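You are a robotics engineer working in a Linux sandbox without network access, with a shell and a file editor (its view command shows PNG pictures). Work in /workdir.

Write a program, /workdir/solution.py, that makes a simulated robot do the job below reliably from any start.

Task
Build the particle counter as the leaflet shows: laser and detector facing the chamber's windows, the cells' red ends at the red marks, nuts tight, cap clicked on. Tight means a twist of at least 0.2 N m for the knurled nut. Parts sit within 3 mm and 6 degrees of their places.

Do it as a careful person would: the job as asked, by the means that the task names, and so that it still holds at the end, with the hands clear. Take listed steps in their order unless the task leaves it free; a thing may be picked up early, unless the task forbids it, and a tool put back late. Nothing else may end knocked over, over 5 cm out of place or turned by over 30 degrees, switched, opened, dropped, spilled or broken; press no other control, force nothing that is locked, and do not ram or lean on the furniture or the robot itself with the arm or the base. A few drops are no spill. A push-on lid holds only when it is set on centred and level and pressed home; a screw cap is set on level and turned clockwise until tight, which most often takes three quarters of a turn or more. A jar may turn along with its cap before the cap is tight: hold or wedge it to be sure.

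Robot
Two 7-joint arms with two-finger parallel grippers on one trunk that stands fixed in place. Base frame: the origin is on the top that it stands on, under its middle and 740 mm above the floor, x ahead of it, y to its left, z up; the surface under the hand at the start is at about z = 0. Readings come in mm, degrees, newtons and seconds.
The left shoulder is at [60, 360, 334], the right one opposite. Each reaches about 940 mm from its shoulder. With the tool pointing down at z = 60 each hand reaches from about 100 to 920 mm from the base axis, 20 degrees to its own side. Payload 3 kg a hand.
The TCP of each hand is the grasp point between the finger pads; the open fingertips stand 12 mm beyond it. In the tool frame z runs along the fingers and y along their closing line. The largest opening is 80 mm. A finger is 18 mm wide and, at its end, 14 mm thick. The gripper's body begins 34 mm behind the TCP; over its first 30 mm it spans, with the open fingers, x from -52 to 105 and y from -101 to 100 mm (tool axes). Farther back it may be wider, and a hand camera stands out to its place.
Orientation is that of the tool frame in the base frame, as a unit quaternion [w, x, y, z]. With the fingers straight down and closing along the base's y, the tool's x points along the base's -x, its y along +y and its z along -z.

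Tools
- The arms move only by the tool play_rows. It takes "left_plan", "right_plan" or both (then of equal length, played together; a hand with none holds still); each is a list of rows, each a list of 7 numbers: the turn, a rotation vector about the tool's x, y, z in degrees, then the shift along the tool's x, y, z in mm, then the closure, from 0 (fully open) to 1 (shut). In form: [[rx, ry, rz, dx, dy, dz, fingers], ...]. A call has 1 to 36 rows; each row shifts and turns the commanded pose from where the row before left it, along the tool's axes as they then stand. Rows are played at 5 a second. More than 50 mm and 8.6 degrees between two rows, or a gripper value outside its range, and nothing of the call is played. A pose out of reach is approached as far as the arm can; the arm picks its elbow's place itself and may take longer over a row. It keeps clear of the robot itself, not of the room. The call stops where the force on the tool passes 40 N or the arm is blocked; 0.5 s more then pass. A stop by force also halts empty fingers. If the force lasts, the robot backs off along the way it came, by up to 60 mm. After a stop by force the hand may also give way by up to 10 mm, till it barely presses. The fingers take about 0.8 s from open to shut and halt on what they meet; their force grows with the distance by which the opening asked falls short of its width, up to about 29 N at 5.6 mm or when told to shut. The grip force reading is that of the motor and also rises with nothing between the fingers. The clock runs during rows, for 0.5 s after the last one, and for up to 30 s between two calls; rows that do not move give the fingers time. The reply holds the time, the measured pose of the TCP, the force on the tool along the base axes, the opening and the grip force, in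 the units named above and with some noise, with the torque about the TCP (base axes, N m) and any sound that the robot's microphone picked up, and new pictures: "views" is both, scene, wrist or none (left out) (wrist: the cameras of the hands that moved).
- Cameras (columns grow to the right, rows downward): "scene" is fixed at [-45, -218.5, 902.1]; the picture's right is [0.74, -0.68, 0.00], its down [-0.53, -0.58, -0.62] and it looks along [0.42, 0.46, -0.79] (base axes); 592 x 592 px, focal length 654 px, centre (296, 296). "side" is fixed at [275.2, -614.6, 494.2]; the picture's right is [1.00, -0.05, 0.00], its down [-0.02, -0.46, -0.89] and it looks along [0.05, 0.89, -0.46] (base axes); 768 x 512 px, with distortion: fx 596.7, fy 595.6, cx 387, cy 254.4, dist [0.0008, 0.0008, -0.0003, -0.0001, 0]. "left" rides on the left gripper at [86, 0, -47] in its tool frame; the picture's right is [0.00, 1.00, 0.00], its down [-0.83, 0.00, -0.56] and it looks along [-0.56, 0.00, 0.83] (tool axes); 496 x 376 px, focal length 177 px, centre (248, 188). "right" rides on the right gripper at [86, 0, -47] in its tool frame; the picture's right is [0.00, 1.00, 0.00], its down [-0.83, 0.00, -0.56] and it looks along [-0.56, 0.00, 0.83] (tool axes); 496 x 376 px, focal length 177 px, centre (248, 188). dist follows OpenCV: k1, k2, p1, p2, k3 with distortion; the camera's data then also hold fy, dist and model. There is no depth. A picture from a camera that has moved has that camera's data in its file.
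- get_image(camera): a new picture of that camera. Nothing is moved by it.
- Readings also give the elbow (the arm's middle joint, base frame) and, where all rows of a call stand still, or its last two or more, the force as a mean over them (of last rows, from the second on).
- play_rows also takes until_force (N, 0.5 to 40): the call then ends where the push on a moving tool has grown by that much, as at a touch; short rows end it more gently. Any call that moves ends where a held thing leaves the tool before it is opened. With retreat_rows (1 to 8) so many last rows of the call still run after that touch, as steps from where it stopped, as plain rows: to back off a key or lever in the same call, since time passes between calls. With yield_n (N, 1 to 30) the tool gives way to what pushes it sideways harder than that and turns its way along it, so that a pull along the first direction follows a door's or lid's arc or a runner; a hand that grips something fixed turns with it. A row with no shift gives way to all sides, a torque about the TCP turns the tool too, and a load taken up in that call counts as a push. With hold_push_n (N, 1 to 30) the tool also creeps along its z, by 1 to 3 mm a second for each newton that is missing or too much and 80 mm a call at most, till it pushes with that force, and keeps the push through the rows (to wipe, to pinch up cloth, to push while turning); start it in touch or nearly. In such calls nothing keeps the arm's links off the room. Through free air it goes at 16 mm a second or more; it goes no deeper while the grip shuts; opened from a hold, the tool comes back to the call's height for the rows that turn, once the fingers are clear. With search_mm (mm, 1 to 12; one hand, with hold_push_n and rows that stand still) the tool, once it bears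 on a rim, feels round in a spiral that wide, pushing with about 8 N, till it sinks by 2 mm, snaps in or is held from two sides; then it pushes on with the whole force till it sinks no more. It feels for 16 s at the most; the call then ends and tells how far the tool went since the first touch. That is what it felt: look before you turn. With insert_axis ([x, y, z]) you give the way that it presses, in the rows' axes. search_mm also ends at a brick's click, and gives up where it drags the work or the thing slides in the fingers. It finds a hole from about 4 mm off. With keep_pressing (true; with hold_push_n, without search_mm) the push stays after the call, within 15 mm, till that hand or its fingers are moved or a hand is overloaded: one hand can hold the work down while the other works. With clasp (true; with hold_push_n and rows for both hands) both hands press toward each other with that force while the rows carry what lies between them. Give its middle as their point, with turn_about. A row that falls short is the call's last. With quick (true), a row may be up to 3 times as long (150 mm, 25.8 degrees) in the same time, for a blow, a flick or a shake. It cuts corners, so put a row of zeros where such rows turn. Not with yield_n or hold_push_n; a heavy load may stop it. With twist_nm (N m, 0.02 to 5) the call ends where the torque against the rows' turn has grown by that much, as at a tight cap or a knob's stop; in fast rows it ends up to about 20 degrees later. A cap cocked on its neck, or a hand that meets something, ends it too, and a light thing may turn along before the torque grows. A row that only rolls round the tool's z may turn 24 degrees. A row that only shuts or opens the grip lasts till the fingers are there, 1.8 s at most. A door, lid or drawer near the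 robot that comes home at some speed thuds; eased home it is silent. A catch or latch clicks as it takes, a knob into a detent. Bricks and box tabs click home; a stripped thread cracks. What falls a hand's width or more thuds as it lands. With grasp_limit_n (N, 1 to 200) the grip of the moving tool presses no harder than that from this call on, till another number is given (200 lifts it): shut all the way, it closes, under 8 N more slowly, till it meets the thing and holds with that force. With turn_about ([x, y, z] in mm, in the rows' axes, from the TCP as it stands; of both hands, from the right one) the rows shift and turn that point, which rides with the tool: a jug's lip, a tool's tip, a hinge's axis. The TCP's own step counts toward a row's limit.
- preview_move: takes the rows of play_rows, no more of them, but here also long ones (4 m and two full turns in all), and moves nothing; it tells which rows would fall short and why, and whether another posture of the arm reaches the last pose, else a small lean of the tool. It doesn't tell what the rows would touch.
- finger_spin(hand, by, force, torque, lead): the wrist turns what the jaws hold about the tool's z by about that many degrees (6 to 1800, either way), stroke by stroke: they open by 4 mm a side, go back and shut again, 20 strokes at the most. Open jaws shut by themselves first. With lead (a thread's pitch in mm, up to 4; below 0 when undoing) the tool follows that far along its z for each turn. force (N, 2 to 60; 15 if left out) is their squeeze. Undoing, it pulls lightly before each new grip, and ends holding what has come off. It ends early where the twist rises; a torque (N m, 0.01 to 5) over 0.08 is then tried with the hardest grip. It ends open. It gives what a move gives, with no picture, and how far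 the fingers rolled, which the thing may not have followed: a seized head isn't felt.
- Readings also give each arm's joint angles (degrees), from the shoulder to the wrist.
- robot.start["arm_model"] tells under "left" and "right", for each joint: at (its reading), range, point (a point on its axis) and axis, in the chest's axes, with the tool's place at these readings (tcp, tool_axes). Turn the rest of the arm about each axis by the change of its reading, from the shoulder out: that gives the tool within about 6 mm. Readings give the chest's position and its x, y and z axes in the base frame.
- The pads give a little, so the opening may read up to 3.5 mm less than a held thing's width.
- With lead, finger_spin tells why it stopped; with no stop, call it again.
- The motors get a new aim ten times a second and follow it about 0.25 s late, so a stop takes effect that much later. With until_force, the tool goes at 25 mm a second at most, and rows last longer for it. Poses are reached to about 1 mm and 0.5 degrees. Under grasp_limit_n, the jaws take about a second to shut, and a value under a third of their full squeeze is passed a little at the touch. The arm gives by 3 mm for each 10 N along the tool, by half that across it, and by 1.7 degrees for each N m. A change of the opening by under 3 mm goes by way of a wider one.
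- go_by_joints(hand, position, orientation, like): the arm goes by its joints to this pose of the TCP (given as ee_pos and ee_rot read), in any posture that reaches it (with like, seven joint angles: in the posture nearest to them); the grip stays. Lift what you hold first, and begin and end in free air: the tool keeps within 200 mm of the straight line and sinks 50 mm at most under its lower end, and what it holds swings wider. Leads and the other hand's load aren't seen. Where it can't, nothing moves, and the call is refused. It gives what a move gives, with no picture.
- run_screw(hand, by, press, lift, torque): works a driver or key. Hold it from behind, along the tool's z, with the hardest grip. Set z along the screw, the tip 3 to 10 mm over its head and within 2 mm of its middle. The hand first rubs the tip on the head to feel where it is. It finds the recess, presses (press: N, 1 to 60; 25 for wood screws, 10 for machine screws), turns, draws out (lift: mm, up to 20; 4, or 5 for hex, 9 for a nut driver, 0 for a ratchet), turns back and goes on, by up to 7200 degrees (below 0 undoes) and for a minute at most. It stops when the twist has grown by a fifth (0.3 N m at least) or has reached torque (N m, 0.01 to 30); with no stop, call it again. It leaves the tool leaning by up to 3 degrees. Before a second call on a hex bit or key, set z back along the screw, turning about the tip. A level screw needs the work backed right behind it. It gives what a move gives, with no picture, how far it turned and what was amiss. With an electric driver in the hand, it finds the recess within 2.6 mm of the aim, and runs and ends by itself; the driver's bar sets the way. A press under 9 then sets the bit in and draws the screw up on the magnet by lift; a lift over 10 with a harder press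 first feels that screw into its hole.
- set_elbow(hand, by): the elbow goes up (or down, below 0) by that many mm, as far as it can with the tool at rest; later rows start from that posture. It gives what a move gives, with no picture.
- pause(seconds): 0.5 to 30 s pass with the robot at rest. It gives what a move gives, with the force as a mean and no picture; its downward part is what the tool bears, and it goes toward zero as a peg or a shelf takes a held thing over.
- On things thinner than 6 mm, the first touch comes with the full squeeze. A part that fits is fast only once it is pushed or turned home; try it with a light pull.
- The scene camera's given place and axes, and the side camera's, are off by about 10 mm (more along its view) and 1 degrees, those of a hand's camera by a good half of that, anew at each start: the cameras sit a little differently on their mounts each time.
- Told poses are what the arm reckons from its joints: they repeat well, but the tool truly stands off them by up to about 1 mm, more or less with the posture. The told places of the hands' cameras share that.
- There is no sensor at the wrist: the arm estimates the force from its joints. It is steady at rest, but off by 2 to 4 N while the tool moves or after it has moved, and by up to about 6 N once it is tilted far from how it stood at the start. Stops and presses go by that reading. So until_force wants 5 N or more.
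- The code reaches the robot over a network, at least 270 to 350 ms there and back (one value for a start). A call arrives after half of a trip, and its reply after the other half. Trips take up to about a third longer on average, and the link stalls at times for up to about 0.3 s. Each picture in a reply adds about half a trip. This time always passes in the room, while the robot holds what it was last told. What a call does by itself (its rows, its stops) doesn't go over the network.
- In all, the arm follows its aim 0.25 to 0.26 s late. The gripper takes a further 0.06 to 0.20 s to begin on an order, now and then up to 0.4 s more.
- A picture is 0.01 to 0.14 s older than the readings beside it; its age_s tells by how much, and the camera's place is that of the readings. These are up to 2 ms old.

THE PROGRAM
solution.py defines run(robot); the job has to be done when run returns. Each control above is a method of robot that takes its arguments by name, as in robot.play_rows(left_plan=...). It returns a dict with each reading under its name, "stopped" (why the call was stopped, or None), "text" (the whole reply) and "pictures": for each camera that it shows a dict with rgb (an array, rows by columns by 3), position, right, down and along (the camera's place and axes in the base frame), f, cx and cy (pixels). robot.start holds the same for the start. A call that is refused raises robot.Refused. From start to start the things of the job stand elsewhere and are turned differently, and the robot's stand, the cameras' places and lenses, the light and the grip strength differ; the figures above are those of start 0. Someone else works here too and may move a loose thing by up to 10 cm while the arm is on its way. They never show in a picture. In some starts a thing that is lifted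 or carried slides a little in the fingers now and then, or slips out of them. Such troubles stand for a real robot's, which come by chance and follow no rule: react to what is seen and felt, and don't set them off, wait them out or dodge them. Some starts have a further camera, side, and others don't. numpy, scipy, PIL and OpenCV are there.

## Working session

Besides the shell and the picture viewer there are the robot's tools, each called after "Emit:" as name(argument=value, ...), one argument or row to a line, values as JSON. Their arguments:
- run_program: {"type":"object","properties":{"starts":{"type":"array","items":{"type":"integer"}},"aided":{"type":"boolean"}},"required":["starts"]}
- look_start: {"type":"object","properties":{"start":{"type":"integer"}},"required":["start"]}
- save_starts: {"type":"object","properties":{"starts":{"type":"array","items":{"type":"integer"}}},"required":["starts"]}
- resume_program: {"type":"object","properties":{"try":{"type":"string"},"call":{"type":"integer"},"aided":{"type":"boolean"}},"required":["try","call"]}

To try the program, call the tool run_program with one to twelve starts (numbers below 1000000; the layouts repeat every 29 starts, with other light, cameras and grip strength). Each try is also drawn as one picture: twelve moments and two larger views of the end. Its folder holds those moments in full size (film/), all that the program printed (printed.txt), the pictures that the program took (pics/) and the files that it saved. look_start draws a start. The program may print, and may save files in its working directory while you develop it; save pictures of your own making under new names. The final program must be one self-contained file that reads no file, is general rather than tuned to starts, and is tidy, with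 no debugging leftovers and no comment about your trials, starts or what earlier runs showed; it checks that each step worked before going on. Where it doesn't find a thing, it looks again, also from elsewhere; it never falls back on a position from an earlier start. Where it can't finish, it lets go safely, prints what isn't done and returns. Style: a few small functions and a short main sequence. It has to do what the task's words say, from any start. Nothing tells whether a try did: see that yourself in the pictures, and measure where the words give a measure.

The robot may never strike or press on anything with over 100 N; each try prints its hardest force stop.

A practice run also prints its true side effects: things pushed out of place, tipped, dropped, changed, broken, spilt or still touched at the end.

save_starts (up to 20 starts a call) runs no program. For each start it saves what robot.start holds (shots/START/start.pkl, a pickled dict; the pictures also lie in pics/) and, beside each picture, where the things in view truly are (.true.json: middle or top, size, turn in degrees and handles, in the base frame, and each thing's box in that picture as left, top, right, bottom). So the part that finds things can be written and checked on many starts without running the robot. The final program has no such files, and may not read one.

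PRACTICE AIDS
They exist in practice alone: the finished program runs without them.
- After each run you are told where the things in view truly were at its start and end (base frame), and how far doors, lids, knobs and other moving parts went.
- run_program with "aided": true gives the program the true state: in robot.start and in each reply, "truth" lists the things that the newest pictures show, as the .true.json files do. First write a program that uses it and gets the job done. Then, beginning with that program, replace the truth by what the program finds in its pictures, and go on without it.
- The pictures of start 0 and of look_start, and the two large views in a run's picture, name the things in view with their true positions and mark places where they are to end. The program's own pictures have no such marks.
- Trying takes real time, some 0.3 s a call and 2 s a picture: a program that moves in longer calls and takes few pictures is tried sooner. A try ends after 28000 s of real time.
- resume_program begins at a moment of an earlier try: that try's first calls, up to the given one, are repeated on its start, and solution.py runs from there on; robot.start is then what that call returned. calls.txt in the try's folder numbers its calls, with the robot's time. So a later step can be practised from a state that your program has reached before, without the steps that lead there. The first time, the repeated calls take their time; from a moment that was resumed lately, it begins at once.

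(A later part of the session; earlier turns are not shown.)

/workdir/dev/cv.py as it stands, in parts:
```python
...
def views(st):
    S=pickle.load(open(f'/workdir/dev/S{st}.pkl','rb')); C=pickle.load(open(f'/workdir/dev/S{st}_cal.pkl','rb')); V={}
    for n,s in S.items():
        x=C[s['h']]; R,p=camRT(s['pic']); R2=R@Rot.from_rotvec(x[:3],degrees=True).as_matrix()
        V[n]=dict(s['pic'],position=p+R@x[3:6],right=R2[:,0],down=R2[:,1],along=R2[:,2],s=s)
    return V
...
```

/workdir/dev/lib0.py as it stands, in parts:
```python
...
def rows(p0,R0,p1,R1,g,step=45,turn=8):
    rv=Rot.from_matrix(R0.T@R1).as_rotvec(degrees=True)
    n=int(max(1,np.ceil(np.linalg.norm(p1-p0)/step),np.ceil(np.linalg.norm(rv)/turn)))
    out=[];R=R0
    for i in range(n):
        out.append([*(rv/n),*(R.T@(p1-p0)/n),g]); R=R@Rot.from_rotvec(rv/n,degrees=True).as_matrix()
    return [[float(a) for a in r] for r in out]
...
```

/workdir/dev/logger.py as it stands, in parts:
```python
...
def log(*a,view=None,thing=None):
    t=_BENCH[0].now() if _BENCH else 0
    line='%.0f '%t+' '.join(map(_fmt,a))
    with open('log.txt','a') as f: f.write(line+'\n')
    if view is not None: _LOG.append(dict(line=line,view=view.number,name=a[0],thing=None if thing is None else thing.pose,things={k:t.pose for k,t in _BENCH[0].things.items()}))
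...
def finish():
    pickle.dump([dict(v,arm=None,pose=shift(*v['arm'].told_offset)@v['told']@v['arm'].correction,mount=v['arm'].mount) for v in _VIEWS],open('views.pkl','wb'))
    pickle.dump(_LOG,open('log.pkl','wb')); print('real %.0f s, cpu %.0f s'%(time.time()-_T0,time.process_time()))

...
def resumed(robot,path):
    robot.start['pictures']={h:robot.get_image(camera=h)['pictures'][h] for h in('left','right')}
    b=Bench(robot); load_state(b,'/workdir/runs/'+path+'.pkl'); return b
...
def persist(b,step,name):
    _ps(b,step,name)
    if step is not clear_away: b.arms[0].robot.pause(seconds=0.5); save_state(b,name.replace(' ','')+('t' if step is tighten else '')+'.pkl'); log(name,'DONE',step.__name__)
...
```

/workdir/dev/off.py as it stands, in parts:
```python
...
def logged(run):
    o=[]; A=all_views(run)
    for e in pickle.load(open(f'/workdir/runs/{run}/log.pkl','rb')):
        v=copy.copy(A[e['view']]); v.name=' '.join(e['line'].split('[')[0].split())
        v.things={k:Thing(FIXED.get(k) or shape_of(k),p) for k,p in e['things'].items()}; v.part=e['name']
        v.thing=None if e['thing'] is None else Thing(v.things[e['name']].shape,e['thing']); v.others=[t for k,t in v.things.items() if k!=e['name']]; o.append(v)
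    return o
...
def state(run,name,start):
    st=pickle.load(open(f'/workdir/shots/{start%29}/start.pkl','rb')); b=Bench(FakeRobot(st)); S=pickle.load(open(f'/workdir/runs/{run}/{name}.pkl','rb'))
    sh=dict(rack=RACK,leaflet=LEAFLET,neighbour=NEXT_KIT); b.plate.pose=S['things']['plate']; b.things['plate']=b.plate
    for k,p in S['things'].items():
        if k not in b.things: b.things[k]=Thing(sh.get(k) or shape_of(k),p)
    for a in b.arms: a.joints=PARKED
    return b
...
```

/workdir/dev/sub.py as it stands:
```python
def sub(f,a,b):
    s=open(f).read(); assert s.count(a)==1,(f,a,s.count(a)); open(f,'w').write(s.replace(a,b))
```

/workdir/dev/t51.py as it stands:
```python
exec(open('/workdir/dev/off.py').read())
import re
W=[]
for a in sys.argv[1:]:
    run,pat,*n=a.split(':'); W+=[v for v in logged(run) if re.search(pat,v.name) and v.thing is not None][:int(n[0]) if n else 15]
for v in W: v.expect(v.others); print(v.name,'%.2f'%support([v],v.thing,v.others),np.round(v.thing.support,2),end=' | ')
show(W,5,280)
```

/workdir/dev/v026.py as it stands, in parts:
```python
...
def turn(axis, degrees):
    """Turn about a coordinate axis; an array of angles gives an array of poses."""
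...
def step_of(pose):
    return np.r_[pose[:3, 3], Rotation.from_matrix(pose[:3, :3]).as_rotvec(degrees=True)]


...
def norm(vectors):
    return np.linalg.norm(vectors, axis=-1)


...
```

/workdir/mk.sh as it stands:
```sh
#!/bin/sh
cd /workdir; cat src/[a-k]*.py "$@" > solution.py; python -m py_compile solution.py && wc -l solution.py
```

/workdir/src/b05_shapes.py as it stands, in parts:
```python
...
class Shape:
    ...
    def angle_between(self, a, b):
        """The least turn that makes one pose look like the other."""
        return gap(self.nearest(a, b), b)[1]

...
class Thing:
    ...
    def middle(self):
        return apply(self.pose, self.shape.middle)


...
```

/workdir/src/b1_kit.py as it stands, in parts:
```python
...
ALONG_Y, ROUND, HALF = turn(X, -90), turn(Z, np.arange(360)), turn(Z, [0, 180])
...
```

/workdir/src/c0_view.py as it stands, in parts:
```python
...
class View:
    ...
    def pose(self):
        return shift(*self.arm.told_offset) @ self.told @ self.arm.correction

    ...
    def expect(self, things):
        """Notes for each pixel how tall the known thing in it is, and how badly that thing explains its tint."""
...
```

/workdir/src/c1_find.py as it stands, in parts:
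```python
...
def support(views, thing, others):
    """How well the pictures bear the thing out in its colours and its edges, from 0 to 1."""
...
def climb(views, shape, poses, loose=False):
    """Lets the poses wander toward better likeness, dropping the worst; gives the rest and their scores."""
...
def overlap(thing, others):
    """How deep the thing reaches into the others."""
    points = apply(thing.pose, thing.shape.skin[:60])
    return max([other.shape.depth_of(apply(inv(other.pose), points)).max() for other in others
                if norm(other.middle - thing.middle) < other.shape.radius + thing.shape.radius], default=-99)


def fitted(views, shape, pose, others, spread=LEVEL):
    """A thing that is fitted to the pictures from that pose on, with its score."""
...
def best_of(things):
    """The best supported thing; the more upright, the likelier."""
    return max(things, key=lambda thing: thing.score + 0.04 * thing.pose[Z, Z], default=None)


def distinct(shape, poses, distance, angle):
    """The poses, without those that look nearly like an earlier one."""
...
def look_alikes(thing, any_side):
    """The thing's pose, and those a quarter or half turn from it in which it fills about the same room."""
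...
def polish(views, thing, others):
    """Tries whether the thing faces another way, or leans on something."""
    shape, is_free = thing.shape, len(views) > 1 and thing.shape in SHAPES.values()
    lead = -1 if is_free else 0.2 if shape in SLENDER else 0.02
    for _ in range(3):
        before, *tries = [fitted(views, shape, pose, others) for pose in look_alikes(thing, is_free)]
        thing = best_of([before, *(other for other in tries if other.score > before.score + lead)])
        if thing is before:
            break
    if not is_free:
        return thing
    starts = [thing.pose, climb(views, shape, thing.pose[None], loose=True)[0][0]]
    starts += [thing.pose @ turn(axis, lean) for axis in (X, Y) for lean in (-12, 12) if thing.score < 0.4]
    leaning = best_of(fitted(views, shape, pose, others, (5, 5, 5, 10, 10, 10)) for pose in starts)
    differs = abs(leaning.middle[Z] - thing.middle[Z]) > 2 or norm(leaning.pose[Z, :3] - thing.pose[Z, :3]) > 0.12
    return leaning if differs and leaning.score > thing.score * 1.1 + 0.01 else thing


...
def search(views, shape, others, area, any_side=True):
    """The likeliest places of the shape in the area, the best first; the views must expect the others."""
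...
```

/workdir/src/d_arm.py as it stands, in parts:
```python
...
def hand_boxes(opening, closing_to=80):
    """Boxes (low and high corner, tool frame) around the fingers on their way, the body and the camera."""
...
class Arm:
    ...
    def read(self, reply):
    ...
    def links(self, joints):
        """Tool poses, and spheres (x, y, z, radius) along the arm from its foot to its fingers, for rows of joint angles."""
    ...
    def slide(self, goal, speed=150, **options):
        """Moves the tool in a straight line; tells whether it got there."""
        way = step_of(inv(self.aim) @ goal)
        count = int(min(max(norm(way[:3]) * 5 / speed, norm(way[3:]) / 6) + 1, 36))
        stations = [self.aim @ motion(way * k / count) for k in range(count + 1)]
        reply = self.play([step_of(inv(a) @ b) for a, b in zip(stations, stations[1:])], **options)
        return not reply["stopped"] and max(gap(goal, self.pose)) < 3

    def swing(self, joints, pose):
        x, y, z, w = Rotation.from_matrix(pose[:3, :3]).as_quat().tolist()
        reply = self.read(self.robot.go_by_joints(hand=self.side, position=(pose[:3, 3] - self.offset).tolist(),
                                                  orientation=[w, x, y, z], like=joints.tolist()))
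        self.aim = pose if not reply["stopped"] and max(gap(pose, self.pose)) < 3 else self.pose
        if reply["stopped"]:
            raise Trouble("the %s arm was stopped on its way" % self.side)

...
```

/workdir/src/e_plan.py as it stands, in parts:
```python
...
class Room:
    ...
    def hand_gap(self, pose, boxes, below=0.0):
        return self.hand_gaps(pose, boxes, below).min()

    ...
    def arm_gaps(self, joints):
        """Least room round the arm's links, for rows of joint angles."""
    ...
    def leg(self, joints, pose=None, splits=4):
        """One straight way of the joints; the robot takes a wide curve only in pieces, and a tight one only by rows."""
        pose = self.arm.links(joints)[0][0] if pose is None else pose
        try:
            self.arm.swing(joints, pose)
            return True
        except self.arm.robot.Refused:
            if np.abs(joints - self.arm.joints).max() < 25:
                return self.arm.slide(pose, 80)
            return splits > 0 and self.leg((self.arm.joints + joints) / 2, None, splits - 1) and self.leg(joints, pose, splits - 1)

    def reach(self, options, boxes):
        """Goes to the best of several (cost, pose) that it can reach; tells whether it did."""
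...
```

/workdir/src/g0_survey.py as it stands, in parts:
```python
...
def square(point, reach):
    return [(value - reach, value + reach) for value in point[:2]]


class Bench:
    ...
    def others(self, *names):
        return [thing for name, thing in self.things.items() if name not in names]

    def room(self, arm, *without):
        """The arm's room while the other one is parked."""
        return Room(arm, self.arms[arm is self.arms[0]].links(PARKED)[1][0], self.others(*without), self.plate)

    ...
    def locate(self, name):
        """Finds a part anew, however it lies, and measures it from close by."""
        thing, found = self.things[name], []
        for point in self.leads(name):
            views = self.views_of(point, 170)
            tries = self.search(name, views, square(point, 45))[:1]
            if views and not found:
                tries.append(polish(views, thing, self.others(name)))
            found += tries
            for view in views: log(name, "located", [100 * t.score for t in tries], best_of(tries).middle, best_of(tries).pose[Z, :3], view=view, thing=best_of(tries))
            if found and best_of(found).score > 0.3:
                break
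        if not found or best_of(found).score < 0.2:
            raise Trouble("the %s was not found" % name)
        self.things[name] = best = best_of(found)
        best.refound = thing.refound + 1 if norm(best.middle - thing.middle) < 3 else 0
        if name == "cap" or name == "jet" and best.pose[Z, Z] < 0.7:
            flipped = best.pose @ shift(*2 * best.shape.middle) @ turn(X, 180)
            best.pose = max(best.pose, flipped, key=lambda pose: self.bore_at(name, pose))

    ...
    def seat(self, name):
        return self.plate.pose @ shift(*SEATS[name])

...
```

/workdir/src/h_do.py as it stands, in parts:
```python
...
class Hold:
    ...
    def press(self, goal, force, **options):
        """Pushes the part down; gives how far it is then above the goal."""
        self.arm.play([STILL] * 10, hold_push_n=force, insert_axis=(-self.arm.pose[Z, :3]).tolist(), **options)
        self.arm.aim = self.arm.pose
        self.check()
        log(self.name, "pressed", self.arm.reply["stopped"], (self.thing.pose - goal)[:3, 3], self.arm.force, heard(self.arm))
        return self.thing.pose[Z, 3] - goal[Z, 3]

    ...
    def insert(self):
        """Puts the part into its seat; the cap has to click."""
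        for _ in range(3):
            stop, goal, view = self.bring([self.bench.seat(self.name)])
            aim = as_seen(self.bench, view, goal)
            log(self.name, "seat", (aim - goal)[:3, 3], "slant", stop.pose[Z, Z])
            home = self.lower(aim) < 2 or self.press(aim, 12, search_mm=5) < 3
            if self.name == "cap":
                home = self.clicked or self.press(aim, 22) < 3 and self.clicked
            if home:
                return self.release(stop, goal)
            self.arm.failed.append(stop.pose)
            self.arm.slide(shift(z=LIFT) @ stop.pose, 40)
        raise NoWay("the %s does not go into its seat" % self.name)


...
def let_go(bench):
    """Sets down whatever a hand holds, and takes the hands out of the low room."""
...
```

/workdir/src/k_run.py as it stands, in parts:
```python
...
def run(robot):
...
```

```bash
cd /workdir; dev/E runs/042_start93 runs/042_start124 runs/042_start96 runs/042_start99; grep -n "DONE" runs/042_start98/log.txt | tail -2; awk '/yellow lens DONE/{f=1} f' runs/042_start98/log.txt | uniq | grep -v "lifted None\|commanded pose\| seat \[\| shut \| in hand \| seen " | cut -c1-130 | head -70
```

```text
== runs/042_start93 refused 0
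203 chamber not in the hand -10.20|203 chamber TROUBLE Lost chamber|252 STOPPED right [58.0 35.0 13.0 107.0 -12.0 39.0 4.0|252 chamber not in the hand -44.00|252 chamber TROUBLE Lost chamber|
== runs/042_start124 refused 2
440 yellow lens pressed sank [0.7 -1.3 -0.1|727 capsule TROUBLE Lost capsule|751 pump no plan|
== runs/042_start96 refused 0
335 STOPPED right [65.0 63.0 9.0 54.0 -9.0 63.0 -15.0|335 green lens not in the hand -34.00|335 green lens TROUBLE Lost green lens|491 yellow lens pressed sank [-0.2 -0.0 -0.0|543 STOPPED right [55.0 40.0 19.0 101.0 -18.0 42.0 55.0|543 jet not in the hand -15.60|543 jet TROUBLE Lost jet|638 cell 1 no plan|897 pump pressed sank [-0.2 0.6 3.0|
== runs/042_start99 refused 1
271 laser pressed sank [-0.1 -1.9 0.0|
126:604 purple lens DONE install
137:637 yellow lens DONE install
637 yellow lens DONE install
637 sleeve plan left 1.04 1.84 0.40
652 sleeve left down None [0.0 0.4 -0.0 0.0 -0.2 0.2] slant -0.97
      > stops so far: 1, the hardest at 40 N
664 sleeve lowered F [1.2 0.0 11.6] [2.2 0.0 -0.1] 
      > the left tool went since the first touch: [1.5, 5.0, 0.0]
      > stops so far: 1, the hardest at 40 N
681 sleeve pressed None [2.9 5.0 11.5] [-1.0 -0.3 9.2] 
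      > stops so far: 1, the hardest at 40 N
691 sleeve lowered F [0.7 0.0 11.5] [1.2 0.2 0.3] 
      > the left tool went since the first touch: [-4.3, 2.6, 0.0]
      > stops so far: 1, the hardest at 40 N
708 sleeve pressed None [-3.7 3.0 11.5] [1.0 0.5 8.0] 
      > stops so far: 1, the hardest at 40 N
719 sleeve lowered F [0.9 -0.1 11.5] [1.3 0.2 -0.3] 
      > the left tool went since the first touch: [2.5, 4.4, -0.1]
      > stops so far: 1, the hardest at 40 N
736 sleeve pressed None [3.4 4.2 11.6] [0.0 1.8 6.0] 
      > stops so far: 1, the hardest at 40 N
747 sleeve lowered F [-0.1 -0.2 -0.1] [2.0 2.5 -0.1] 
751 sleeve plan left 0.54 0.13 0.10
760 sleeve left down None [-0.6 0.2 0.8 -0.1 -0.0 -0.0] slant -1.00
      > stops so far: 1, the hardest at 40 N
772 sleeve lowered F [0.6 0.7 11.7] [2.4 -0.4 1.2] 
      > the left tool went since the first touch: [2.6, 4.8, 0.0]
      > stops so far: 1, the hardest at 40 N
789 sleeve pressed None [2.8 4.9 11.6] [-1.0 1.3 4.4] 
      > stops so far: 1, the hardest at 40 N
799 sleeve lowered F [0.2 -0.3 11.9] [1.2 -0.7 -0.5] 
      > the left tool went since the first touch: [-4.5, 2.8, 0.0]
      > stops so far: 1, the hardest at 40 N
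817 sleeve pressed None [-4.3 2.6 11.7] [1.0 -3.5 6.7] 
      > stops so far: 1, the hardest at 40 N
827 sleeve lowered F [-0.2 0.1 11.8] [1.8 -1.1 0.1] 
      > the left tool went since the first touch: [3.3, 3.7, 0.0]
      > stops so far: 1, the hardest at 40 N
844 sleeve pressed None [3.3 3.7 11.8] [1.1 1.9 6.5] 
      > stops so far: 1, the hardest at 40 N
855 sleeve lowered F [0.6 0.7 0.2] [2.7 -0.6 -0.3] 
859 sleeve plan left 0.54 0.12 0.27
868 sleeve left down None [0.0 -0.1 0.3 -0.2 -0.1 -0.2] slant -1.00
      > stops so far: 1, the hardest at 40 N
882 sleeve lowered F [0.5 -0.1 11.7] [3.0 0.1 -0.4] 
      > the left tool went since the first touch: [-4.8, 2.4, 0.0]
      > stops so far: 1, the hardest at 40 N
900 sleeve pressed None [-4.3 2.4 11.7] [1.0 -3.1 5.7] 
906 sleeve SLID
      > stops so far: 1, the hardest at 40 N
914 sleeve lowered F [0.9 -0.7 11.6] [2.4 0.0 0.6] 
      > the left tool went since the first touch: [-4.8, 3.7, -0.1]
      > stops so far: 1, the hardest at 40 N
931 sleeve pressed None [-4.2 3.6 11.4] [2.6 -1.7 6.1] 
      > stops so far: 1, the hardest at 40 N
941 sleeve lowered F [0.3 -0.2 11.7] [3.1 -0.9 1.4] 
      > the left tool went since the first touch: [2.4, 4.7, 0.0]
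      > stops so far: 1, the hardest at 40 N
958 sleeve pressed None [2.5 4.6 11.5] [0.8 0.5 6.2] 
      > stops so far: 1, the hardest at 40 N
970 sleeve lowered F [1.3 -0.5 -0.1] [1.0 0.2 1.0] 
974 sleeve plan left 0.54 0.12 0.22
982 sleeve left down None [0.9 -0.1 0.2 -0.2 0.2 -0.1] slant -1.00
      > stops so far: 1, the hardest at 40 N
995 sleeve lowered F [0.5 -0.1 11.7] [1.3 -1.2 -1.1] 
      > the left tool went since the first touch: [-5.1, 2.0, 0.0]
      > stops so far: 1, the hardest at 40 N
1012 sleeve pressed None [-4.9 1.9 11.7] [1.9 -2.1 5.5] 
      > stops so far: 1, the hardest at 40 N
1023 sleeve lowered F [0.2 -0.1 11.8] [2.3 -0.3 -0.1] 
      > the left tool went since the first touch: [-4.9, 2.8, 0.0]
      > stops so far: 1, the hardest at 40 N
```

View /workdir/runs/042_start98/film.png

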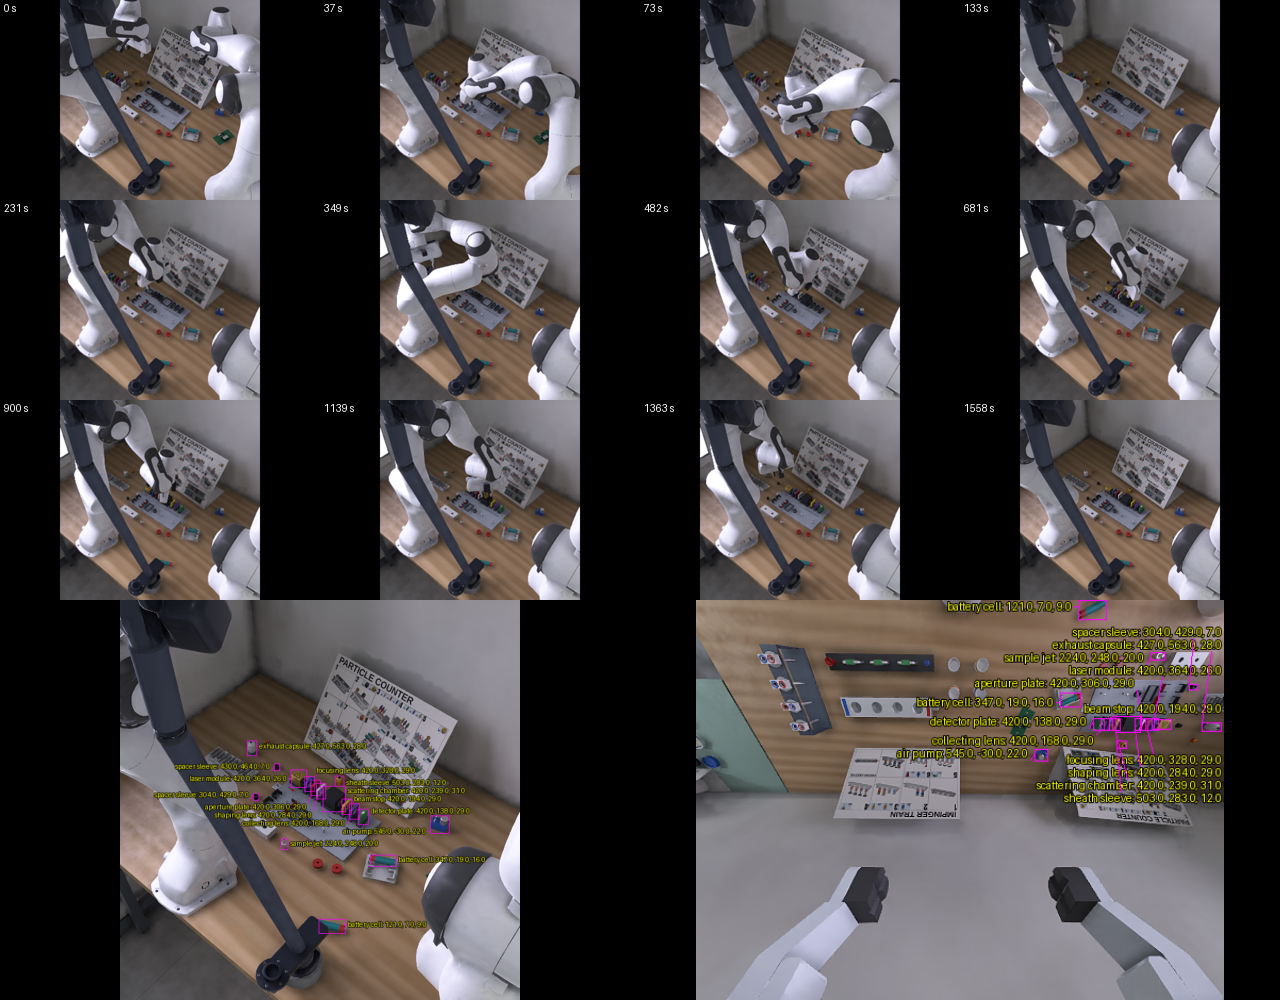

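```bash
cd /workdir && awk '/chamber DONE/{print; exit} /^[0-9]/ && !/surveyed/ || /chamber surv/' runs/042_start98/log.txt | uniq | grep -v "lifted None\| seat \[" | cut -c1-130 | tail -42; rm -f v/s.png; python dev/t51.py "042_start98:chamber (seen|located)" "042_start98:sleeve in hand:1" >/dev/null
```

```text
88 STOPPED left [76.0 46.0 -106.0 139.0 49.0 66.0 -60.0] [28.0 -17.0 -16.0 148.0 -6.0 49.0 17.0] [81.0 32.0 -80.0 130.0 17.0 43.0 
146 found 25
194 cell 2 located [60.7 61.4] [347.8 17.9 15.8] [0.2 -0.0 1.0]
194 chamber surveyed 0.55 [97.7 492.8 23.0] 1.00
211 sleeve located [50.3 50.9] [233.7 590.1 11.5] [-0.0 -0.0 1.0]
231 spacer 2 located [29.0 19.9] [414.9 289.9 15.4] [-0.0 1.0 0.0]
281 spacer 2 located [56.0] [303.9 429.3 7.0] [0.0 0.0 1.0]
298 jet located [25.6 56.3] [223.6 247.6 20.1] [-0.0 0.0 1.0]
298 chamber plan left 0.36 5.30 8.35
339 chamber seen 0.76 [0.2 0.3 -0.0 0.0 0.0 -0.0]
343 chamber left down None [-0.7 -0.5 -0.0 0.2 0.1 0.0] slant -0.71
345 chamber shut -0.10 [-0.4 -0.5 -0.2 0.2 0.1 -0.0] [0.7 2.2 0.6]
363 chamber in hand 0.50 0.60 0.60 [-0.1 -0.0 0.4 -0.0 0.0 -0.0]
369 chamber not in the hand -44.00
369 chamber TROUBLE Lost chamber
389 chamber located [31.6 9.2] [490.1 237.9 23.1] [-0.0 -0.0 1.0]
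389 chamber plan left 0.00 0.27 0.17
401 chamber seen 0.64 [0.5 -0.3 -0.0 0.0 -0.0 -0.3]
405 chamber left down None [0.4 0.3 0.2 -0.0 0.1 -0.1] slant -1.00
407 chamber shut -0.10 [0.5 0.4 0.1 -0.0 0.1 -0.1] [1.4 -0.7 -0.2]
411 chamber in hand 0.25 0.29 0.29 [0.4 -0.1 -0.3 0.0 0.0 -0.0]
417 chamber lowered F [0.3 -0.2 0.1] [2.5 -0.8 2.3] 
421 chamber seen 0.27 [0.9 -0.5 0.0 -0.0 0.0 0.1]
421 chamber DONE install
```

View /workdir/v/s.png

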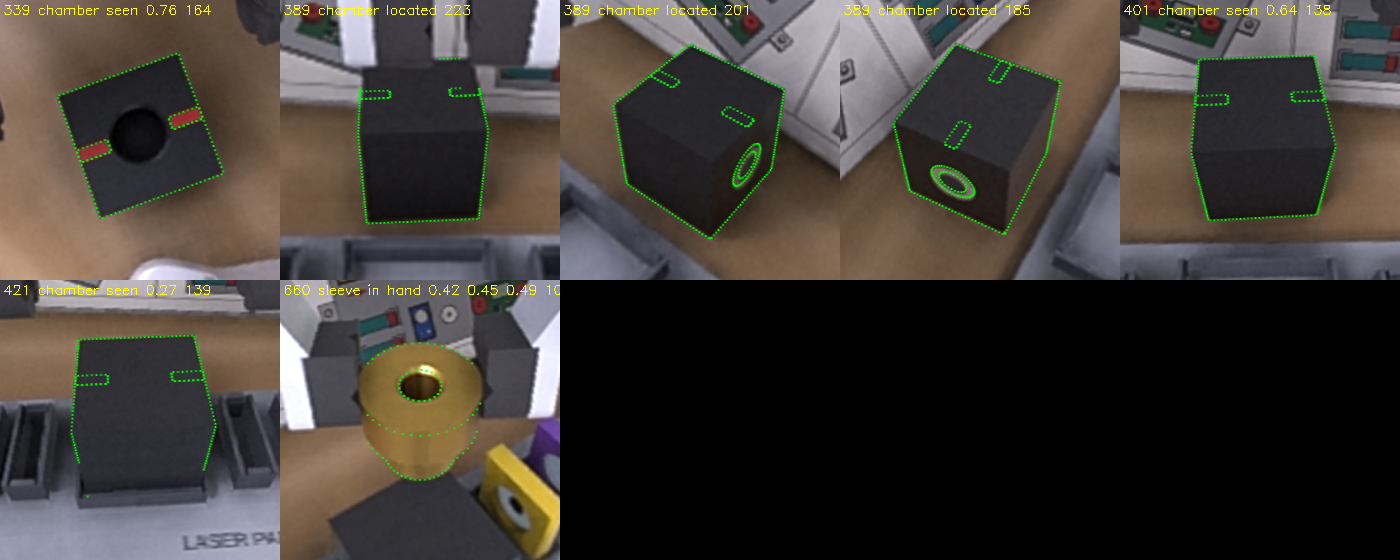

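```bash
cd /workdir && cat > dev/t62.py <<'E'
exec(open('/workdir/dev/off.py').read())
V=logged('042_start98')
W=[v for v in V if v.name.startswith('389 chamber located')]; oth=W[0].others; th=W[0].thing
for v in W: v.expect(oth)
for p in look_alikes(th,True):
    t=fitted(W,th.shape,p,oth); print('%.2f'%t.score,np.round(t.support,2),t.middle.round(1),t.pose[Z,:3].round(1),t.pose[:3,Y].round(1))
t=polish(W,th,oth); print(t.score,t.pose[Z,:3])
V=logged('041_start95'); rest=[v for v in V if 'green lens seen' in v.name][0].thing
W=[v for v in V if v.name.startswith('373 green lens located')]; oth=W[0].others
for v in W: v.expect(oth)
lv=fitted(W,rest.shape,rest.pose,oth)
for base in (rest.pose,lv.pose):
  for a in (-6,-8,-10,-12,-15,-18):
    t=fitted(W,rest.shape,base@turn(X,a),oth,(5,5,5,10,10,10)); print(a,'%.2f'%t.score,t.middle.round(1),t.pose[Z,:3].round(2),end=' | ')
E
python dev/t62.py; grep -A6 "STOPPED left" runs/042_start98/log.txt | cut -c1-260 | head; grep -B2 -A2 stopped runs/042_start98/swings.txt | head -5
```

```text
0.45 [0.36 0.49] [490.4 237.7  23.1] [ 0. -0.  1.] [-0.  1. -0.]
0.34 [0.18 0.41] [490.4 237.6  23.1] [-0. -0.  1.] [-1. -0. -0.]
0.32 [0.29 0.33] [490.8 237.   22.3] [-0.  1.  0.] [0. 0. 1.]
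0.41 [0.42 0.4 ] [491.3 237.7  22.3] [-0.  1.  0.] [-0.  0.  1.]
0.32 [0.29 0.33] [490.7 236.8  22.3] [0. 1. 0.] [ 0. -0.  1.]
0.29 [0.2  0.32] [491.3 237.7  22.3] [-0.  1.  0.] [ 0. -0.  1.]
0.48 [0.43 0.5 ] [491.3 237.7  22. ] [-1. -0.  0.] [-0.1  1.  -0. ]
0.28 [0.17 0.33] [490.7 236.7  22. ] [-1. -0. -0.] [-1.  -0.1 -0. ]
0.38 [0.24 0.45] [491.3 237.6  22. ] [-1. -0. -0.] [ 0. -1. -0.]
0.29 [0.27 0.3 ] [491.  237.1  22. ] [-1. -0.  0.] [ 1.  0. -0.]
0.64 [0.51 0.7 ] [490.3 237.6  23.1] [-0. -0. -1.] [-0.  1. -0.]
0.42 [0.23 0.5 ] [490.4 237.6  23.1] [ 0. -0. -1.] [-1. -0. -0.]
0.6405295047717382 [-0. -0. -1.]
-6 0.23 [348.9 402.8  28.5] [-0.   -0.23  0.97] | -8 0.35 [348.2 404.9  31.7] [ 0.01 -0.28  0.96] | -10 0.35 [348.2 404.9  31.7] [ 0.   -0.28  0.96] | -12 0.36 [348.1 405.2  31.7] [ 0.   -0.27  0.96] | -15 0.35 [348.  404.9  31.6] [-0.   -0.28  0.96] | -18 0.29 [347.9 405.2  30.2] [-0.01 -0.38  0.92] | -6 0.35 [348.2 405.   31.7] [ 0.   -0.28  0.96] | -8 0.36 [348.2 405.2  31.7] [ 0.01 -0.27  0.96] | -10 0.35 [348.  405.   31.7] [-0.   -0.28  0.96] | -12 0.35 [348.  405.   31.6] [-0.01 -0.28  0.96] | -15 0.32 [347.9 405.3  30.7] [-0.01 -0.32  0.95] | -18 0.24 [347.3 406.9  29.9] [-0.   -0.49  0.87] | 88 STOPPED left [76.0 46.0 -106.0 139.0 49.0 66.0 -60.0] [28.0 -17.0 -16.0 148.0 -6.0 49.0 17.0] [81.0 32.0 -80.0 130.0 17.0 43.0 -67.0]
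      > stops so far: 1, the hardest at 40 N
      > stopped (left hand): the force on the tool passed its limit at 40 N (the readings are from after the stop); the commanded pose is now the measured one
146 found 25
146 cell 1 surveyed 0.69 [119.9 7.7 8.9] 1.00
146 cell 2 surveyed 0.62 [347.8 18.0 15.8] 0.98
194 cell 2 located [60.7 61.4] [347.8 17.9 15.8] [0.2 -0.0 1.0]
left 94.2 62.9 -102.4 151.3 66.2 72.1 -56.3 103.7 79.9 -101.5 166.5 76.5 82.8 -63.0 104.5 77.6 -102.1 166.9 75.7 80.4 -62.5 ok
left 104.4 77.5 -102.1 166.8 75.6 80.5 -62.5 75.6 46.9 -105.5 138.9 49.9 67.2 -61.0 75.9 45.5 -105.6 138.8 48.9 66.4 -60.2 ok
left 75.9 45.5 -105.6 138.8 48.9 66.4 -60.2 28.3 -16.9 -16.0 147.8 -6.1 48.6 17.0 81.3 31.5 -79.5 130.4 17.0 43.0 -67.3 stopped
left 81.3 31.5 -79.5 130.4 17.0 43.0 -67.3 95.5 32.9 -99.6 123.1 15.6 59.3 -71.0 95.6 31.9 -99.5 123.0 14.5 59.3 -70.0 ok
left 95.6 31.9 -99.5 123.0 14.5 59.3 -70.0 14.8 -30.0 0.0 90.0 0.0 120.0 -87.2 14.7 -30.1 0.2 90.1 -0.2 119.9 -87.0 ok
```

```bash
cd /workdir && cat > dev/t62.py <<'E'
exec(open('/workdir/dev/off.py').read())
V=logged('042_start98')
W=[v for v in V if v.name.startswith('389 chamber located')]; oth=W[0].others; th=W[0].thing
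for v in W: v.expect(oth)
print(support(W,th,oth),overlap(th,oth),step_of(th.pose).round(2),W[0].things['chamber'].middle)
_p=polish
def polish(views,thing,others):
    print('in',len(views),round(thing.score,2),step_of(thing.pose).round(1),[(round(t.score,2),int(round(t.pose[Z,Z]))) for t in [fitted(views,thing.shape,p,others) for p in look_alikes(thing,True)]]); return _p(views,thing,others)
s=search(W,th.shape,oth,square(W[0].things['chamber'].middle,45)); print([(round(k.score,2),k.middle.round(1),k.pose[Z,:3].round(2)) for k in s[:2]])
E
python dev/t62.py
```

```text
0.43510531296363447 -4.545154546641541 [490.11 237.92   0.    -0.     0.     2.91] [419.77 238.8   31.05]
in 1 0.14 [493.1 235.7   0.   -0.    0.   12.4] [(np.float64(0.32), 1), (np.float64(0.29), 1), (np.float64(0.3), 0), (np.float64(0.18), 0), (np.float64(0.2), 0), (np.float64(0.16), 0), (np.float64(0.37), 0), (np.float64(0.24), 0), (np.float64(0.32), 0), (np.float64(0.35), 0), (np.float64(0.53), -1), (np.float64(0.35), -1)]
[(np.float64(0.32), array([490.1, 237.9,  23.1]), array([-0., -0.,  1.]))]
```

```bash
cd /workdir && cat > /tmp/e.py <<'E'
exec(open('/workdir/dev/sub.py').read())
f='src/c1_find.py'
sub(f,'''    if not is_free:
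        return thing
    starts = [thing.pose, climb(views, shape, thing.pose[None], loose=True)[0][0]]
    starts += [thing.pose @ turn(axis, lean) for axis in (X, Y) for lean in (-12, 12) if thing.score < 0.4]
    leaning = best_of(fitted(views, shape, pose, others, (5, 5, 5, 10, 10, 10)) for pose in starts)
    differs = abs(leaning.middle[Z] - thing.middle[Z]) > 2 or norm(leaning.pose[Z, :3] - thing.pose[Z, :3]) > 0.12
    return leaning if differs and leaning.score > thing.score * 1.1 + 0.01 else thing
''','''    return loosened(views, thing, others, [thing.pose, climb(views, shape, thing.pose[None], True)[0][0]]) if is_free else thing


def loosened(views, thing, others, starts):
    """The thing, or a leaning or raised one from one of the starts if the pictures plainly favour that."""
    loose = best_of(fitted(views, thing.shape, pose, others, (5, 5, 5, 10, 10, 10)) for pose in starts)
    differs = abs(loose.middle[Z] - thing.middle[Z]) > 2 or norm(loose.pose[Z, :3] - thing.pose[Z, :3]) > 0.12
    return loose if differs and loose.score > thing.score * 1.1 + 0.01 else thing


def measure(views, things, others):
    """The best match to close pictures, from some first guesses; a poor match may be a part that is tipped."""
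    thing = best_of(polish(views, guess, others) for guess in things)
    if thing.score > 0.4 or len(views) < 2:
        return thing
    tipped = [thing.pose @ turn(axis, lean) @ half for axis in (X, Y) for lean in (-12, 12) for half in HALF]
    return loosened(views, thing, others, distinct(thing.shape, tipped, 1, 5))
''')
f='src/g0_survey.py'
sub(f,'''            tries = self.search(name, views, square(point, 45))[:1]
            if views and not found:
                tries.append(polish(views, thing, self.others(name)))
            found += tries
            for view in views: log(name, "located", [100 * t.score for t in tries], best_of(tries).middle, best_of(tries).pose[Z, :3], view=view, thing=best_of(tries))
''','''            tries = self.search(name, views, square(point, 45))[:1] + [thing] * (not found)
            if views and tries:
                found.append(measure(views, tries, self.others(name)))
                for view in views: log(name, "located", found[-1].score, found[-1].middle, found[-1].pose[Z, :3], view=view, thing=found[-1])
''')
E
python /tmp/e.py; cat > dev/t63.py <<'E'
exec(open('/workdir/dev/off.py').read())
import multiprocessing as mp
def one(run):
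    o=[]; V=logged(run); G=collections.defaultdict(list)
    for v in V:
        if ' located' in v.name and v.thing is not None: G[v.name].append(v)
    for k,W in G.items():
        oth=W[0].others; th=W[0].thing
        for v in W: v.expect(oth)
        s0=fitted(W,th.shape,th.pose,oth).score
        t=measure(W,[th],oth); d=norm(t.middle-th.middle); a=th.shape.angle_between(t.pose,th.pose)
        o.append((run[:3]+run[9:],k,s0,t.score,d,a,th.pose[Z,:3],t.pose[Z,:3]))
    return o
runs=[f.split('/')[-2] for f in sorted(glob.glob('runs/03[4-9]_*/views.pkl')+glob.glob('runs/04*/views.pkl'))]
with mp.Pool() as p: O=sum(p.map(one,runs,1),[])
print(len(O))
for o in O:
    if (o[4]>1.5 or o[5]>5) and max(o[2:4])>.25: print(o[0],o[1][:-8],'%.2f>%.2f d%.0f a%.0f'%o[2:6],o[6].round(1),o[7].round(1))
E
time OMP_NUM_THREADS=1 python dev/t63.py; cat > dev/t64.py <<'E'
exec(open('/workdir/dev/off.py').read())
b=state('042_start98','found',98); a=b.arms[0]
for k,t in b.things.items():
    if t.middle[1]>300: print(k,t.middle.round(),end='; ')
print()
j0=np.array([75.9,45.5,-105.6,138.8,48.9,66.4,-60.2]); j1=np.array([28.3,-16.9,-16.0,147.8,-6.1,48.6,17.0]); js=np.array([81.3,31.5,-79.5,130.4,17.0,43.0,-67.3])
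R=b.room(a)
for j in [*np.linspace(j0,j1,7),js]:
    P,S=a.links(j); print(j.round(),P[0,:3,3].round(),'elbow',S[0,8,:3].round(),S[0,9,:3].round(),R.arm_gaps(j).round(),round(R.hand_gap(P[0],hand_boxes(80),20)))
E
python dev/t64.py
```

```text
85
035104 593 cap 0.76>0.75 d0 a180 [-0.  0. -1.] [0. 0. 1.]
04195 373 green lens 0.18>0.35 d6 a10 [-0.  -0.4  0.9] [ 0.  -0.3  1. ]
04195 511 green lens 0.09>0.31 d8 a22 [-0.2 -0.5  0.8] [-0.1 -0.3  1. ]
04298 389 chamber 0.45>0.64 d0 a180 [-0. -0.  1.] [-0. -0. -1.]
left [ 22. 360. 195.]; rack [352. 575.  10.]; yellow lens [351. 643.  31.]; blue lens [351. 616.  31.]; green lens [352. 589.  31.]; red lens [352. 562.  31.]; purple lens [352. 535.  31.]; white lens [353. 508.  31.]; chamber [ 98. 493.  23.]; laser [425. 463.  18.]; sleeve [234. 590.  11.]; stand [233. 350.  11.]; capsule [427. 563.  27.]; spacer 1 [474. 423.   7.]; cap [486. 561.   7.]; spacer 2 [420. 313.  15.]; 
[  76.   46. -106.  139.   49.   66.  -60.] [471. 545. 260.] elbow [211. 143. 533.] [164. 208. 609.] [50.] 18
[ 68.  35. -91. 140.  40.  63. -47.] [444. 518. 177.] elbow [221. 182. 561.] [186. 265. 625.] [50.] 18
[ 60.  25. -76. 142.  31.  60. -34.] [428. 469. 130.] elbow [216. 221. 590.] [191. 318. 635.] [50.] 18
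[ 52.  14. -61. 143.  21.  58. -22.] [427. 411. 119.] elbow [196. 259. 618.] [181. 365. 642.] [50.] 18
[ 44.   4. -46. 145.  12.  55.  -9.] [439. 355. 141.] elbow [159. 293. 642.] [156. 402. 648.] [50.] 18
[ 36.  -6. -31. 146.   3.  52.   4.] [457. 308. 191.] elbow [107. 319. 659.] [118. 428. 653.] [50.] 18
[ 28. -17. -16. 148.  -6.  49.  17.] [471. 270. 260.] elbow [ 44. 334. 663.] [ 68. 441. 655.] [50.] 18
[ 81.  32. -80. 130.  17.  43. -67.] [593. 371. 217.] elbow [164. 149. 567.] [169. 243. 624.] [50.] -9
real	0m45.702s
user	1m19.509s
sys	0m5.469s
```

```bash
cd /workdir && cat > dev/t65.py <<'E'
exec(open('/workdir/dev/off.py').read())
b=state('042_start98','found',98); A={a.side:a for a in b.arms}; rows=[]
for f in sorted(glob.glob('runs/03[4-9]_*/swings.txt')+glob.glob('runs/04*/swings.txt')):
    for l in open(f):
        w=l.split(); j0,j1,j2=np.array(w[1:22],float).reshape(3,7); P=A[w[0]].links(np.linspace(j0,j1,21))[0][:,:3,3]
        sink=min(P[0,Z],P[-1,Z])-P[:,Z].min(); d=P[-1]-P[0]; s=np.clip((P-P[0])@d/max(d@d,1e-6),0,1); dev=norm(P-P[0]-s[:,None]*d).max()
        rows.append((w[22],sink,dev,np.abs(j2-j1).max(),f[5:17],np.abs(j1-j0).max()))
for res in ('ok','refused','stopped'):
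    R=np.array([r[1:4] for r in rows if r[0]==res]); big=(R[:,0]>50)|(R[:,1]>200)
    print(res,len(R),'violating',big.sum(),'| end posture off>15: violating',(R[big,2]>15).sum(),'others',(R[~big,2]>15).sum())
R=np.array([r[1:4] for r in rows if r[0]=='ok']); big=(R[:,0]>50)|(R[:,1]>200)
print(R[big].round()[:25].tolist()); print(R[~big&(R[:,2]>15)].round()[:30].tolist())
print(np.array([r[1:3] for r in rows if r[0]=='refused' and r[1]<50 and r[2]<200]).round().tolist()[:30])
print(np.percentile(R[:,2],[50,90,99]))
E
python dev/t65.py
```

```text
ok 3220 violating 207 | end posture off>15: violating 0 others 54
refused 46 violating 7 | end posture off>15: violating 7 others 39
stopped 5 violating 1 | end posture off>15: violating 1 others 2
[[99.0, 115.0, 2.0], [100.0, 143.0, 1.0], [0.0, 209.0, 1.0], [0.0, 214.0, 0.0], [0.0, 242.0, 1.0], [0.0, 262.0, 1.0], [0.0, 249.0, 0.0], [0.0, 207.0, 2.0], [1.0, 363.0, 0.0], [0.0, 240.0, 1.0], [0.0, 222.0, 1.0], [0.0, 237.0, 1.0], [0.0, 241.0, 0.0], [0.0, 242.0, 0.0], [0.0, 241.0, 0.0], [0.0, 241.0, 2.0], [0.0, 241.0, 0.0], [0.0, 241.0, 0.0], [0.0, 241.0, 0.0], [0.0, 241.0, 1.0], [0.0, 241.0, 0.0], [0.0, 242.0, 2.0], [0.0, 241.0, 0.0], [0.0, 242.0, 1.0], [0.0, 241.0, 0.0]]
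[[0.0, 37.0, 16.0], [0.0, 43.0, 16.0], [0.0, 43.0, 23.0], [0.0, 0.0, 21.0], [0.0, 0.0, 17.0], [0.0, 46.0, 24.0], [0.0, 0.0, 17.0], [0.0, 0.0, 32.0], [1.0, 5.0, 15.0], [0.0, 15.0, 16.0], [0.0, 46.0, 24.0], [0.0, 42.0, 17.0], [0.0, 0.0, 18.0], [0.0, 0.0, 38.0], [0.0, 20.0, 16.0], [0.0, 50.0, 15.0], [0.0, 0.0, 25.0], [0.0, 0.0, 27.0], [0.0, 0.0, 27.0], [0.0, 0.0, 27.0], [0.0, 0.0, 27.0], [0.0, 0.0, 26.0], [0.0, 0.0, 26.0], [0.0, 0.0, 26.0], [0.0, 0.0, 26.0], [0.0, 0.0, 27.0], [0.0, 0.0, 26.0], [0.0, 7.0, 22.0], [0.0, 0.0, 22.0], [0.0, 0.0, 34.0]]
[[0.0, 174.0], [0.0, 34.0], [0.0, 12.0], [0.0, 27.0], [0.0, 136.0], [0.0, 75.0], [0.0, 16.0], [1.0, 30.0], [0.0, 186.0], [0.0, 69.0], [0.0, 18.0], [0.0, 20.0], [0.0, 19.0], [0.0, 3.0], [1.0, 22.0], [1.0, 55.0], [0.0, 182.0], [0.0, 57.0], [0.0, 126.0], [2.0, 26.0], [7.0, 184.0], [7.0, 32.0], [0.0, 9.0], [0.0, 45.0], [0.0, 10.0], [0.0, 2.0], [0.0, 1.0], [0.0, 188.0], [0.0, 17.0], [0.0, 2.0]]
[ 1.1   4.2  20.76]
```

```bash
cd /workdir && cat > /tmp/e.py <<'E'
exec(open('/workdir/dev/sub.py').read())
f='src/e_plan.py'
sub(f,'''        try:
            self.arm.swing(joints, pose)
            return True
        except self.arm.robot.Refused:
            if np.abs(joints - self.arm.joints).max() < 25:
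                return self.arm.slide(pose, 80)
            return splits > 0 and self.leg((self.arm.joints + joints) / 2, None, splits - 1) and self.leg(joints, pose, splits - 1)
''','''        way = self.arm.links(np.linspace(self.arm.joints, joints, 9))[0][:, :3, 3]
        if way[:, Z].min() > way[[0, -1], Z].min() - 40 and norm(way - np.linspace(way[0], way[-1], 9)).max() < 190:
            with contextlib.suppress(self.arm.robot.Refused):
                self.arm.swing(joints, pose)
                return True
        if np.abs(joints - self.arm.joints).max() < 25:
            return self.arm.slide(pose, 80)
        return splits > 0 and self.leg((self.arm.joints + joints) / 2, None, splits - 1) and self.leg(joints, pose, splits - 1)
''')
E
python /tmp/e.py; cat dev/t52.py | head -30; grep -n "chamber" runs/042_start98/calls.txt | head -2; awk '$2>385 && $2<402' runs/042_start98/calls.txt | head -0; head -3 runs/042_start98/calls.txt; dev/L 042_start96 885 915; dev/L 042_start124 715 770 plan
```

```text
__name__='x'; exec(open('/workdir/dev/dry.py').read())
def case(a):
    name,k=a
    b=world([k for k in LAYOUTS if k[:2]=='15'][0])
    for o in ORDER[:ORDER.index(name)]: b.things[o].pose=b.seat(o)
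    th=b.things[name]; sh=th.shape; spot=b.free_spots(name)[0]
    th.pose=spot@turn(Z,40)@sh.resting(sides(sh,True)[k]@shift(*-sh.middle),0)
    path=[]; t0=time.process_time()
    for step in range(4):
        p=plan_for(b,name,th.pose,[b.seat(name)])
        if p: path.append('seat %.0f'%p.cost); break
        for goals in parking(b,name):
            p=plan_for(b,name,th.pose,goals)
            if p: break
        if not p: path.append('STUCK'); break
        th.pose=p.end.pose@inv(p.grip.pose); h=th.pose[2,3]; th.pose=sh.resting(th.pose,0); path.append('%s h%.0f %.0f'%(th.pose[Z,:3].round().astype(int).tolist(),h-th.pose[2,3],p.cost))
    return '%s side %d: %s (%.0fs)'%(name,k,' > '.join(path),time.process_time()-t0)
C=[]
for name in sys.argv[1:]:
    name=name.replace('_',' '); sh=shape_of(name); seen=[]
    for k,s in enumerate(sides(sh,True)):
        up=(s@np.eye(4))[Z,:3]
        if not any(np.abs(sh.symmetries[:,:3,:3]@up-u).max(1).min()<.1 for u in seen): 
            seen.append(up)
            if k: C.append((name,k))
if __name__=='x':
    import multiprocessing as mp
    def work(part):
        for a in part: sys.stdout.write(case(a)+'\n'); sys.stdout.flush()
    P=[mp.Process(target=work,args=(C[i::2],)) for i in range(2)]
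1 3.1 s go_by_joints
2 5.1 s go_by_joints
3 6.2 s play_rows
886 pump in hand 0.20 0.43 0.47 [-0.5 0 2.3 0 -2.5 0]
892 pump lowered F [0.1 0.2 2.7] [1.8 -0.2 -0.1] 
      > the left tool went since the first touch: [-0.4, 0.9, 0.3]
897 pump pressed it sank and bears again, or is held from [-0.2 0.6 3.0] [0.5 -2.2 0.4] 
901 pump seen 0.40 [-0.7 0.8 0 0 0 -0.8]
901 pump DONE install
901 board plan left 1.09 0.42 0.15
911 board seen 0.46 [0.3 0.2 0 0 0 -0.5]
914 board left down None [-0.4 -0.4 0.1 0 0 0.2] slant -1.00
718 capsule in hand 0.38 0.45 0.47 [-0.6 0 0 0 1.9 0]
      > head pan, tilt: [7.3, 65.4]
723 capsule lowered F [0.3 -0.2 0.6] [0.4 2.1 2.2] 
727 capsule seen 0.88 [2.5 0 0 0 0 -0.2]
727 capsule TROUBLE Lost capsule
751 capsule located [53.3 53.0] [326.9 47.3 35.5] [0 0 1.0]
751 capsule DONE install
769 pump seen 0.63 [-0.2 1.0 0 0 0 -0.4]
```

```bash
cd /workdir && python - <<'E'
exec(open('/workdir/dev/sub.py').read())
sub('src/h_do.py',"self.press(aim, 12, search_mm=5) < 3\n","self.press(aim, 12, search_mm=5) < 4\n")
E
OMP_NUM_THREADS=1 timeout 500 python dev/t52.py chamber; awk '$2>360 && $2<376' runs/042_start98/calls.txt; ls runs/042_start98/*.pkl | tr '\n' ' '
```

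```text
chamber side 1: seat 15 (2s)
chamber side 5: [-1, 0, 0] h-0 10 > seat 13 (9s)
chamber side 3: [-1, 0, 0] h0 1 > seat 13 (18s)
113 360.6 s go_by_joints
114 362.0 s go_by_joints
115 363.0 s play_rows
116 365.8 s play_rows
117 369.3 s play_rows
118 371.0 s play_rows
119 372.7 s play_rows
runs/042_start98/bluelens.pkl runs/042_start98/chamber.pkl runs/042_start98/found.pkl runs/042_start98/greenlens.pkl runs/042_start98/laser.pkl runs/042_start98/log.pkl runs/042_start98/purplelens.pkl runs/042_start98/redlens.pkl runs/042_start98/survey.pkl runs/042_start98/views.pkl runs/042_start98/whitelens.pkl runs/042_start98/yellowlens.pkl 
```

```bash
cd /workdir && cat > dev/main2.py <<'E'
def run(robot):
    b=resumed(robot,'042_start98/survey')
    try:
        b.things['chamber'].pose=b.seat('chamber'); b.arms[0].closure=1.0
        let_go(b); b.locate('chamber')
        persist(b,install,'chamber')
    except Exception: traceback.print_exc(-3)
    finally: finish()
E
./mk.sh dev/logger.py dev/main2.py
```

```text
1956 solution.py
```

Emit:
resume_program(
  try="runs/042_start98",
  call=117,
)

```text
start 98: the program ran to its end; ended at 397 s after 12 calls; force stops 1, the hardest at 40 N; side effects: none; picture: runs/043_start98/film.png
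truly, at the start (base frame, mm): focusing lens middle [352.0, 616.0, 31.0], turned -89.0 degrees; aperture plate middle [352.0, 562.0, 31.0], turned -89.0 degrees; shaping lens middle [353.0, 508.0, 31.0], turned -89.0 degrees; beam stop middle [351.0, 643.0, 31.0], turned -89.0 degrees; collecting lens middle [353.0, 535.0, 31.0], turned -89.0 degrees; detector plate middle [352.0, 589.0, 31.0], turned -89.0 degrees; laser module middle [425.0, 464.0, 18.0], turned -166.0 degrees; scattering chamber middle [98.0, 493.0, 23.0], turned -24.0 degrees; sheath sleeve middle [234.0, 590.0, 12.0], turned 174.0 degrees; sample jet middle [224.0, 248.0, 20.0], turned 149.0 degrees; exhaust capsule middle [427.0, 563.0, 28.0], turned 84.0 degrees; air pump middle [545.0, -30.0, 22.0], turned -165.0 degrees; battery cell middle [121.0, 7.0, 9.0], turned -65.0 degrees; battery cell middle [347.0, 19.0, 16.0], turned 115.0 degrees; spacer sleeve middle [474.0, 423.0, 7.0], turned 73.0 degrees; spacer sleeve middle [304.0, 429.0, 7.0], turned -144.0 degrees
truly, at the end (base frame, mm): focusing lens middle [352.0, 616.0, 31.0], turned -89.0 degrees; aperture plate middle [352.0, 562.0, 31.0], turned -89.0 degrees; shaping lens middle [353.0, 508.0, 31.0], turned -89.0 degrees; beam stop middle [351.0, 643.0, 31.0], turned -89.0 degrees; collecting lens middle [353.0, 535.0, 31.0], turned -89.0 degrees; detector plate middle [352.0, 589.0, 31.0], turned -89.0 degrees; laser module middle [425.0, 464.0, 18.0], turned -166.0 degrees; scattering chamber middle [420.0, 239.0, 31.0], turned 90.0 degrees; sheath sleeve middle [234.0, 590.0, 12.0], turned 174.0 degrees; sample jet middle [224.0, 248.0, 20.0], turned 149.0 degrees; exhaust capsule middle [427.0, 563.0, 28.0], turned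 84.0 degrees; air pump middle [545.0, -30.0, 22.0], turned -165.0 degrees; battery cell middle [121.0, 7.0, 9.0], turned -65.0 degrees; battery cell middle [347.0, 19.0, 16.0], turned 115.0 degrees; spacer sleeve middle [474.0, 423.0, 7.0], turned 73.0 degrees; spacer sleeve middle [304.0, 429.0, 7.0], turned -144.0 degrees
real 148 s, cpu 6 s
```

```bash
cd /workdir && uniq runs/043_start98/log.txt | cut -c1-150;  rm -f v/s.png; python dev/t51.py "043_start98:chamber (seen|located)" >/dev/null
```

```text
391 chamber located 0.55 [420.2 238.8 31.1] [-0.0 -0.0 1.0]
391 chamber DONE install
```

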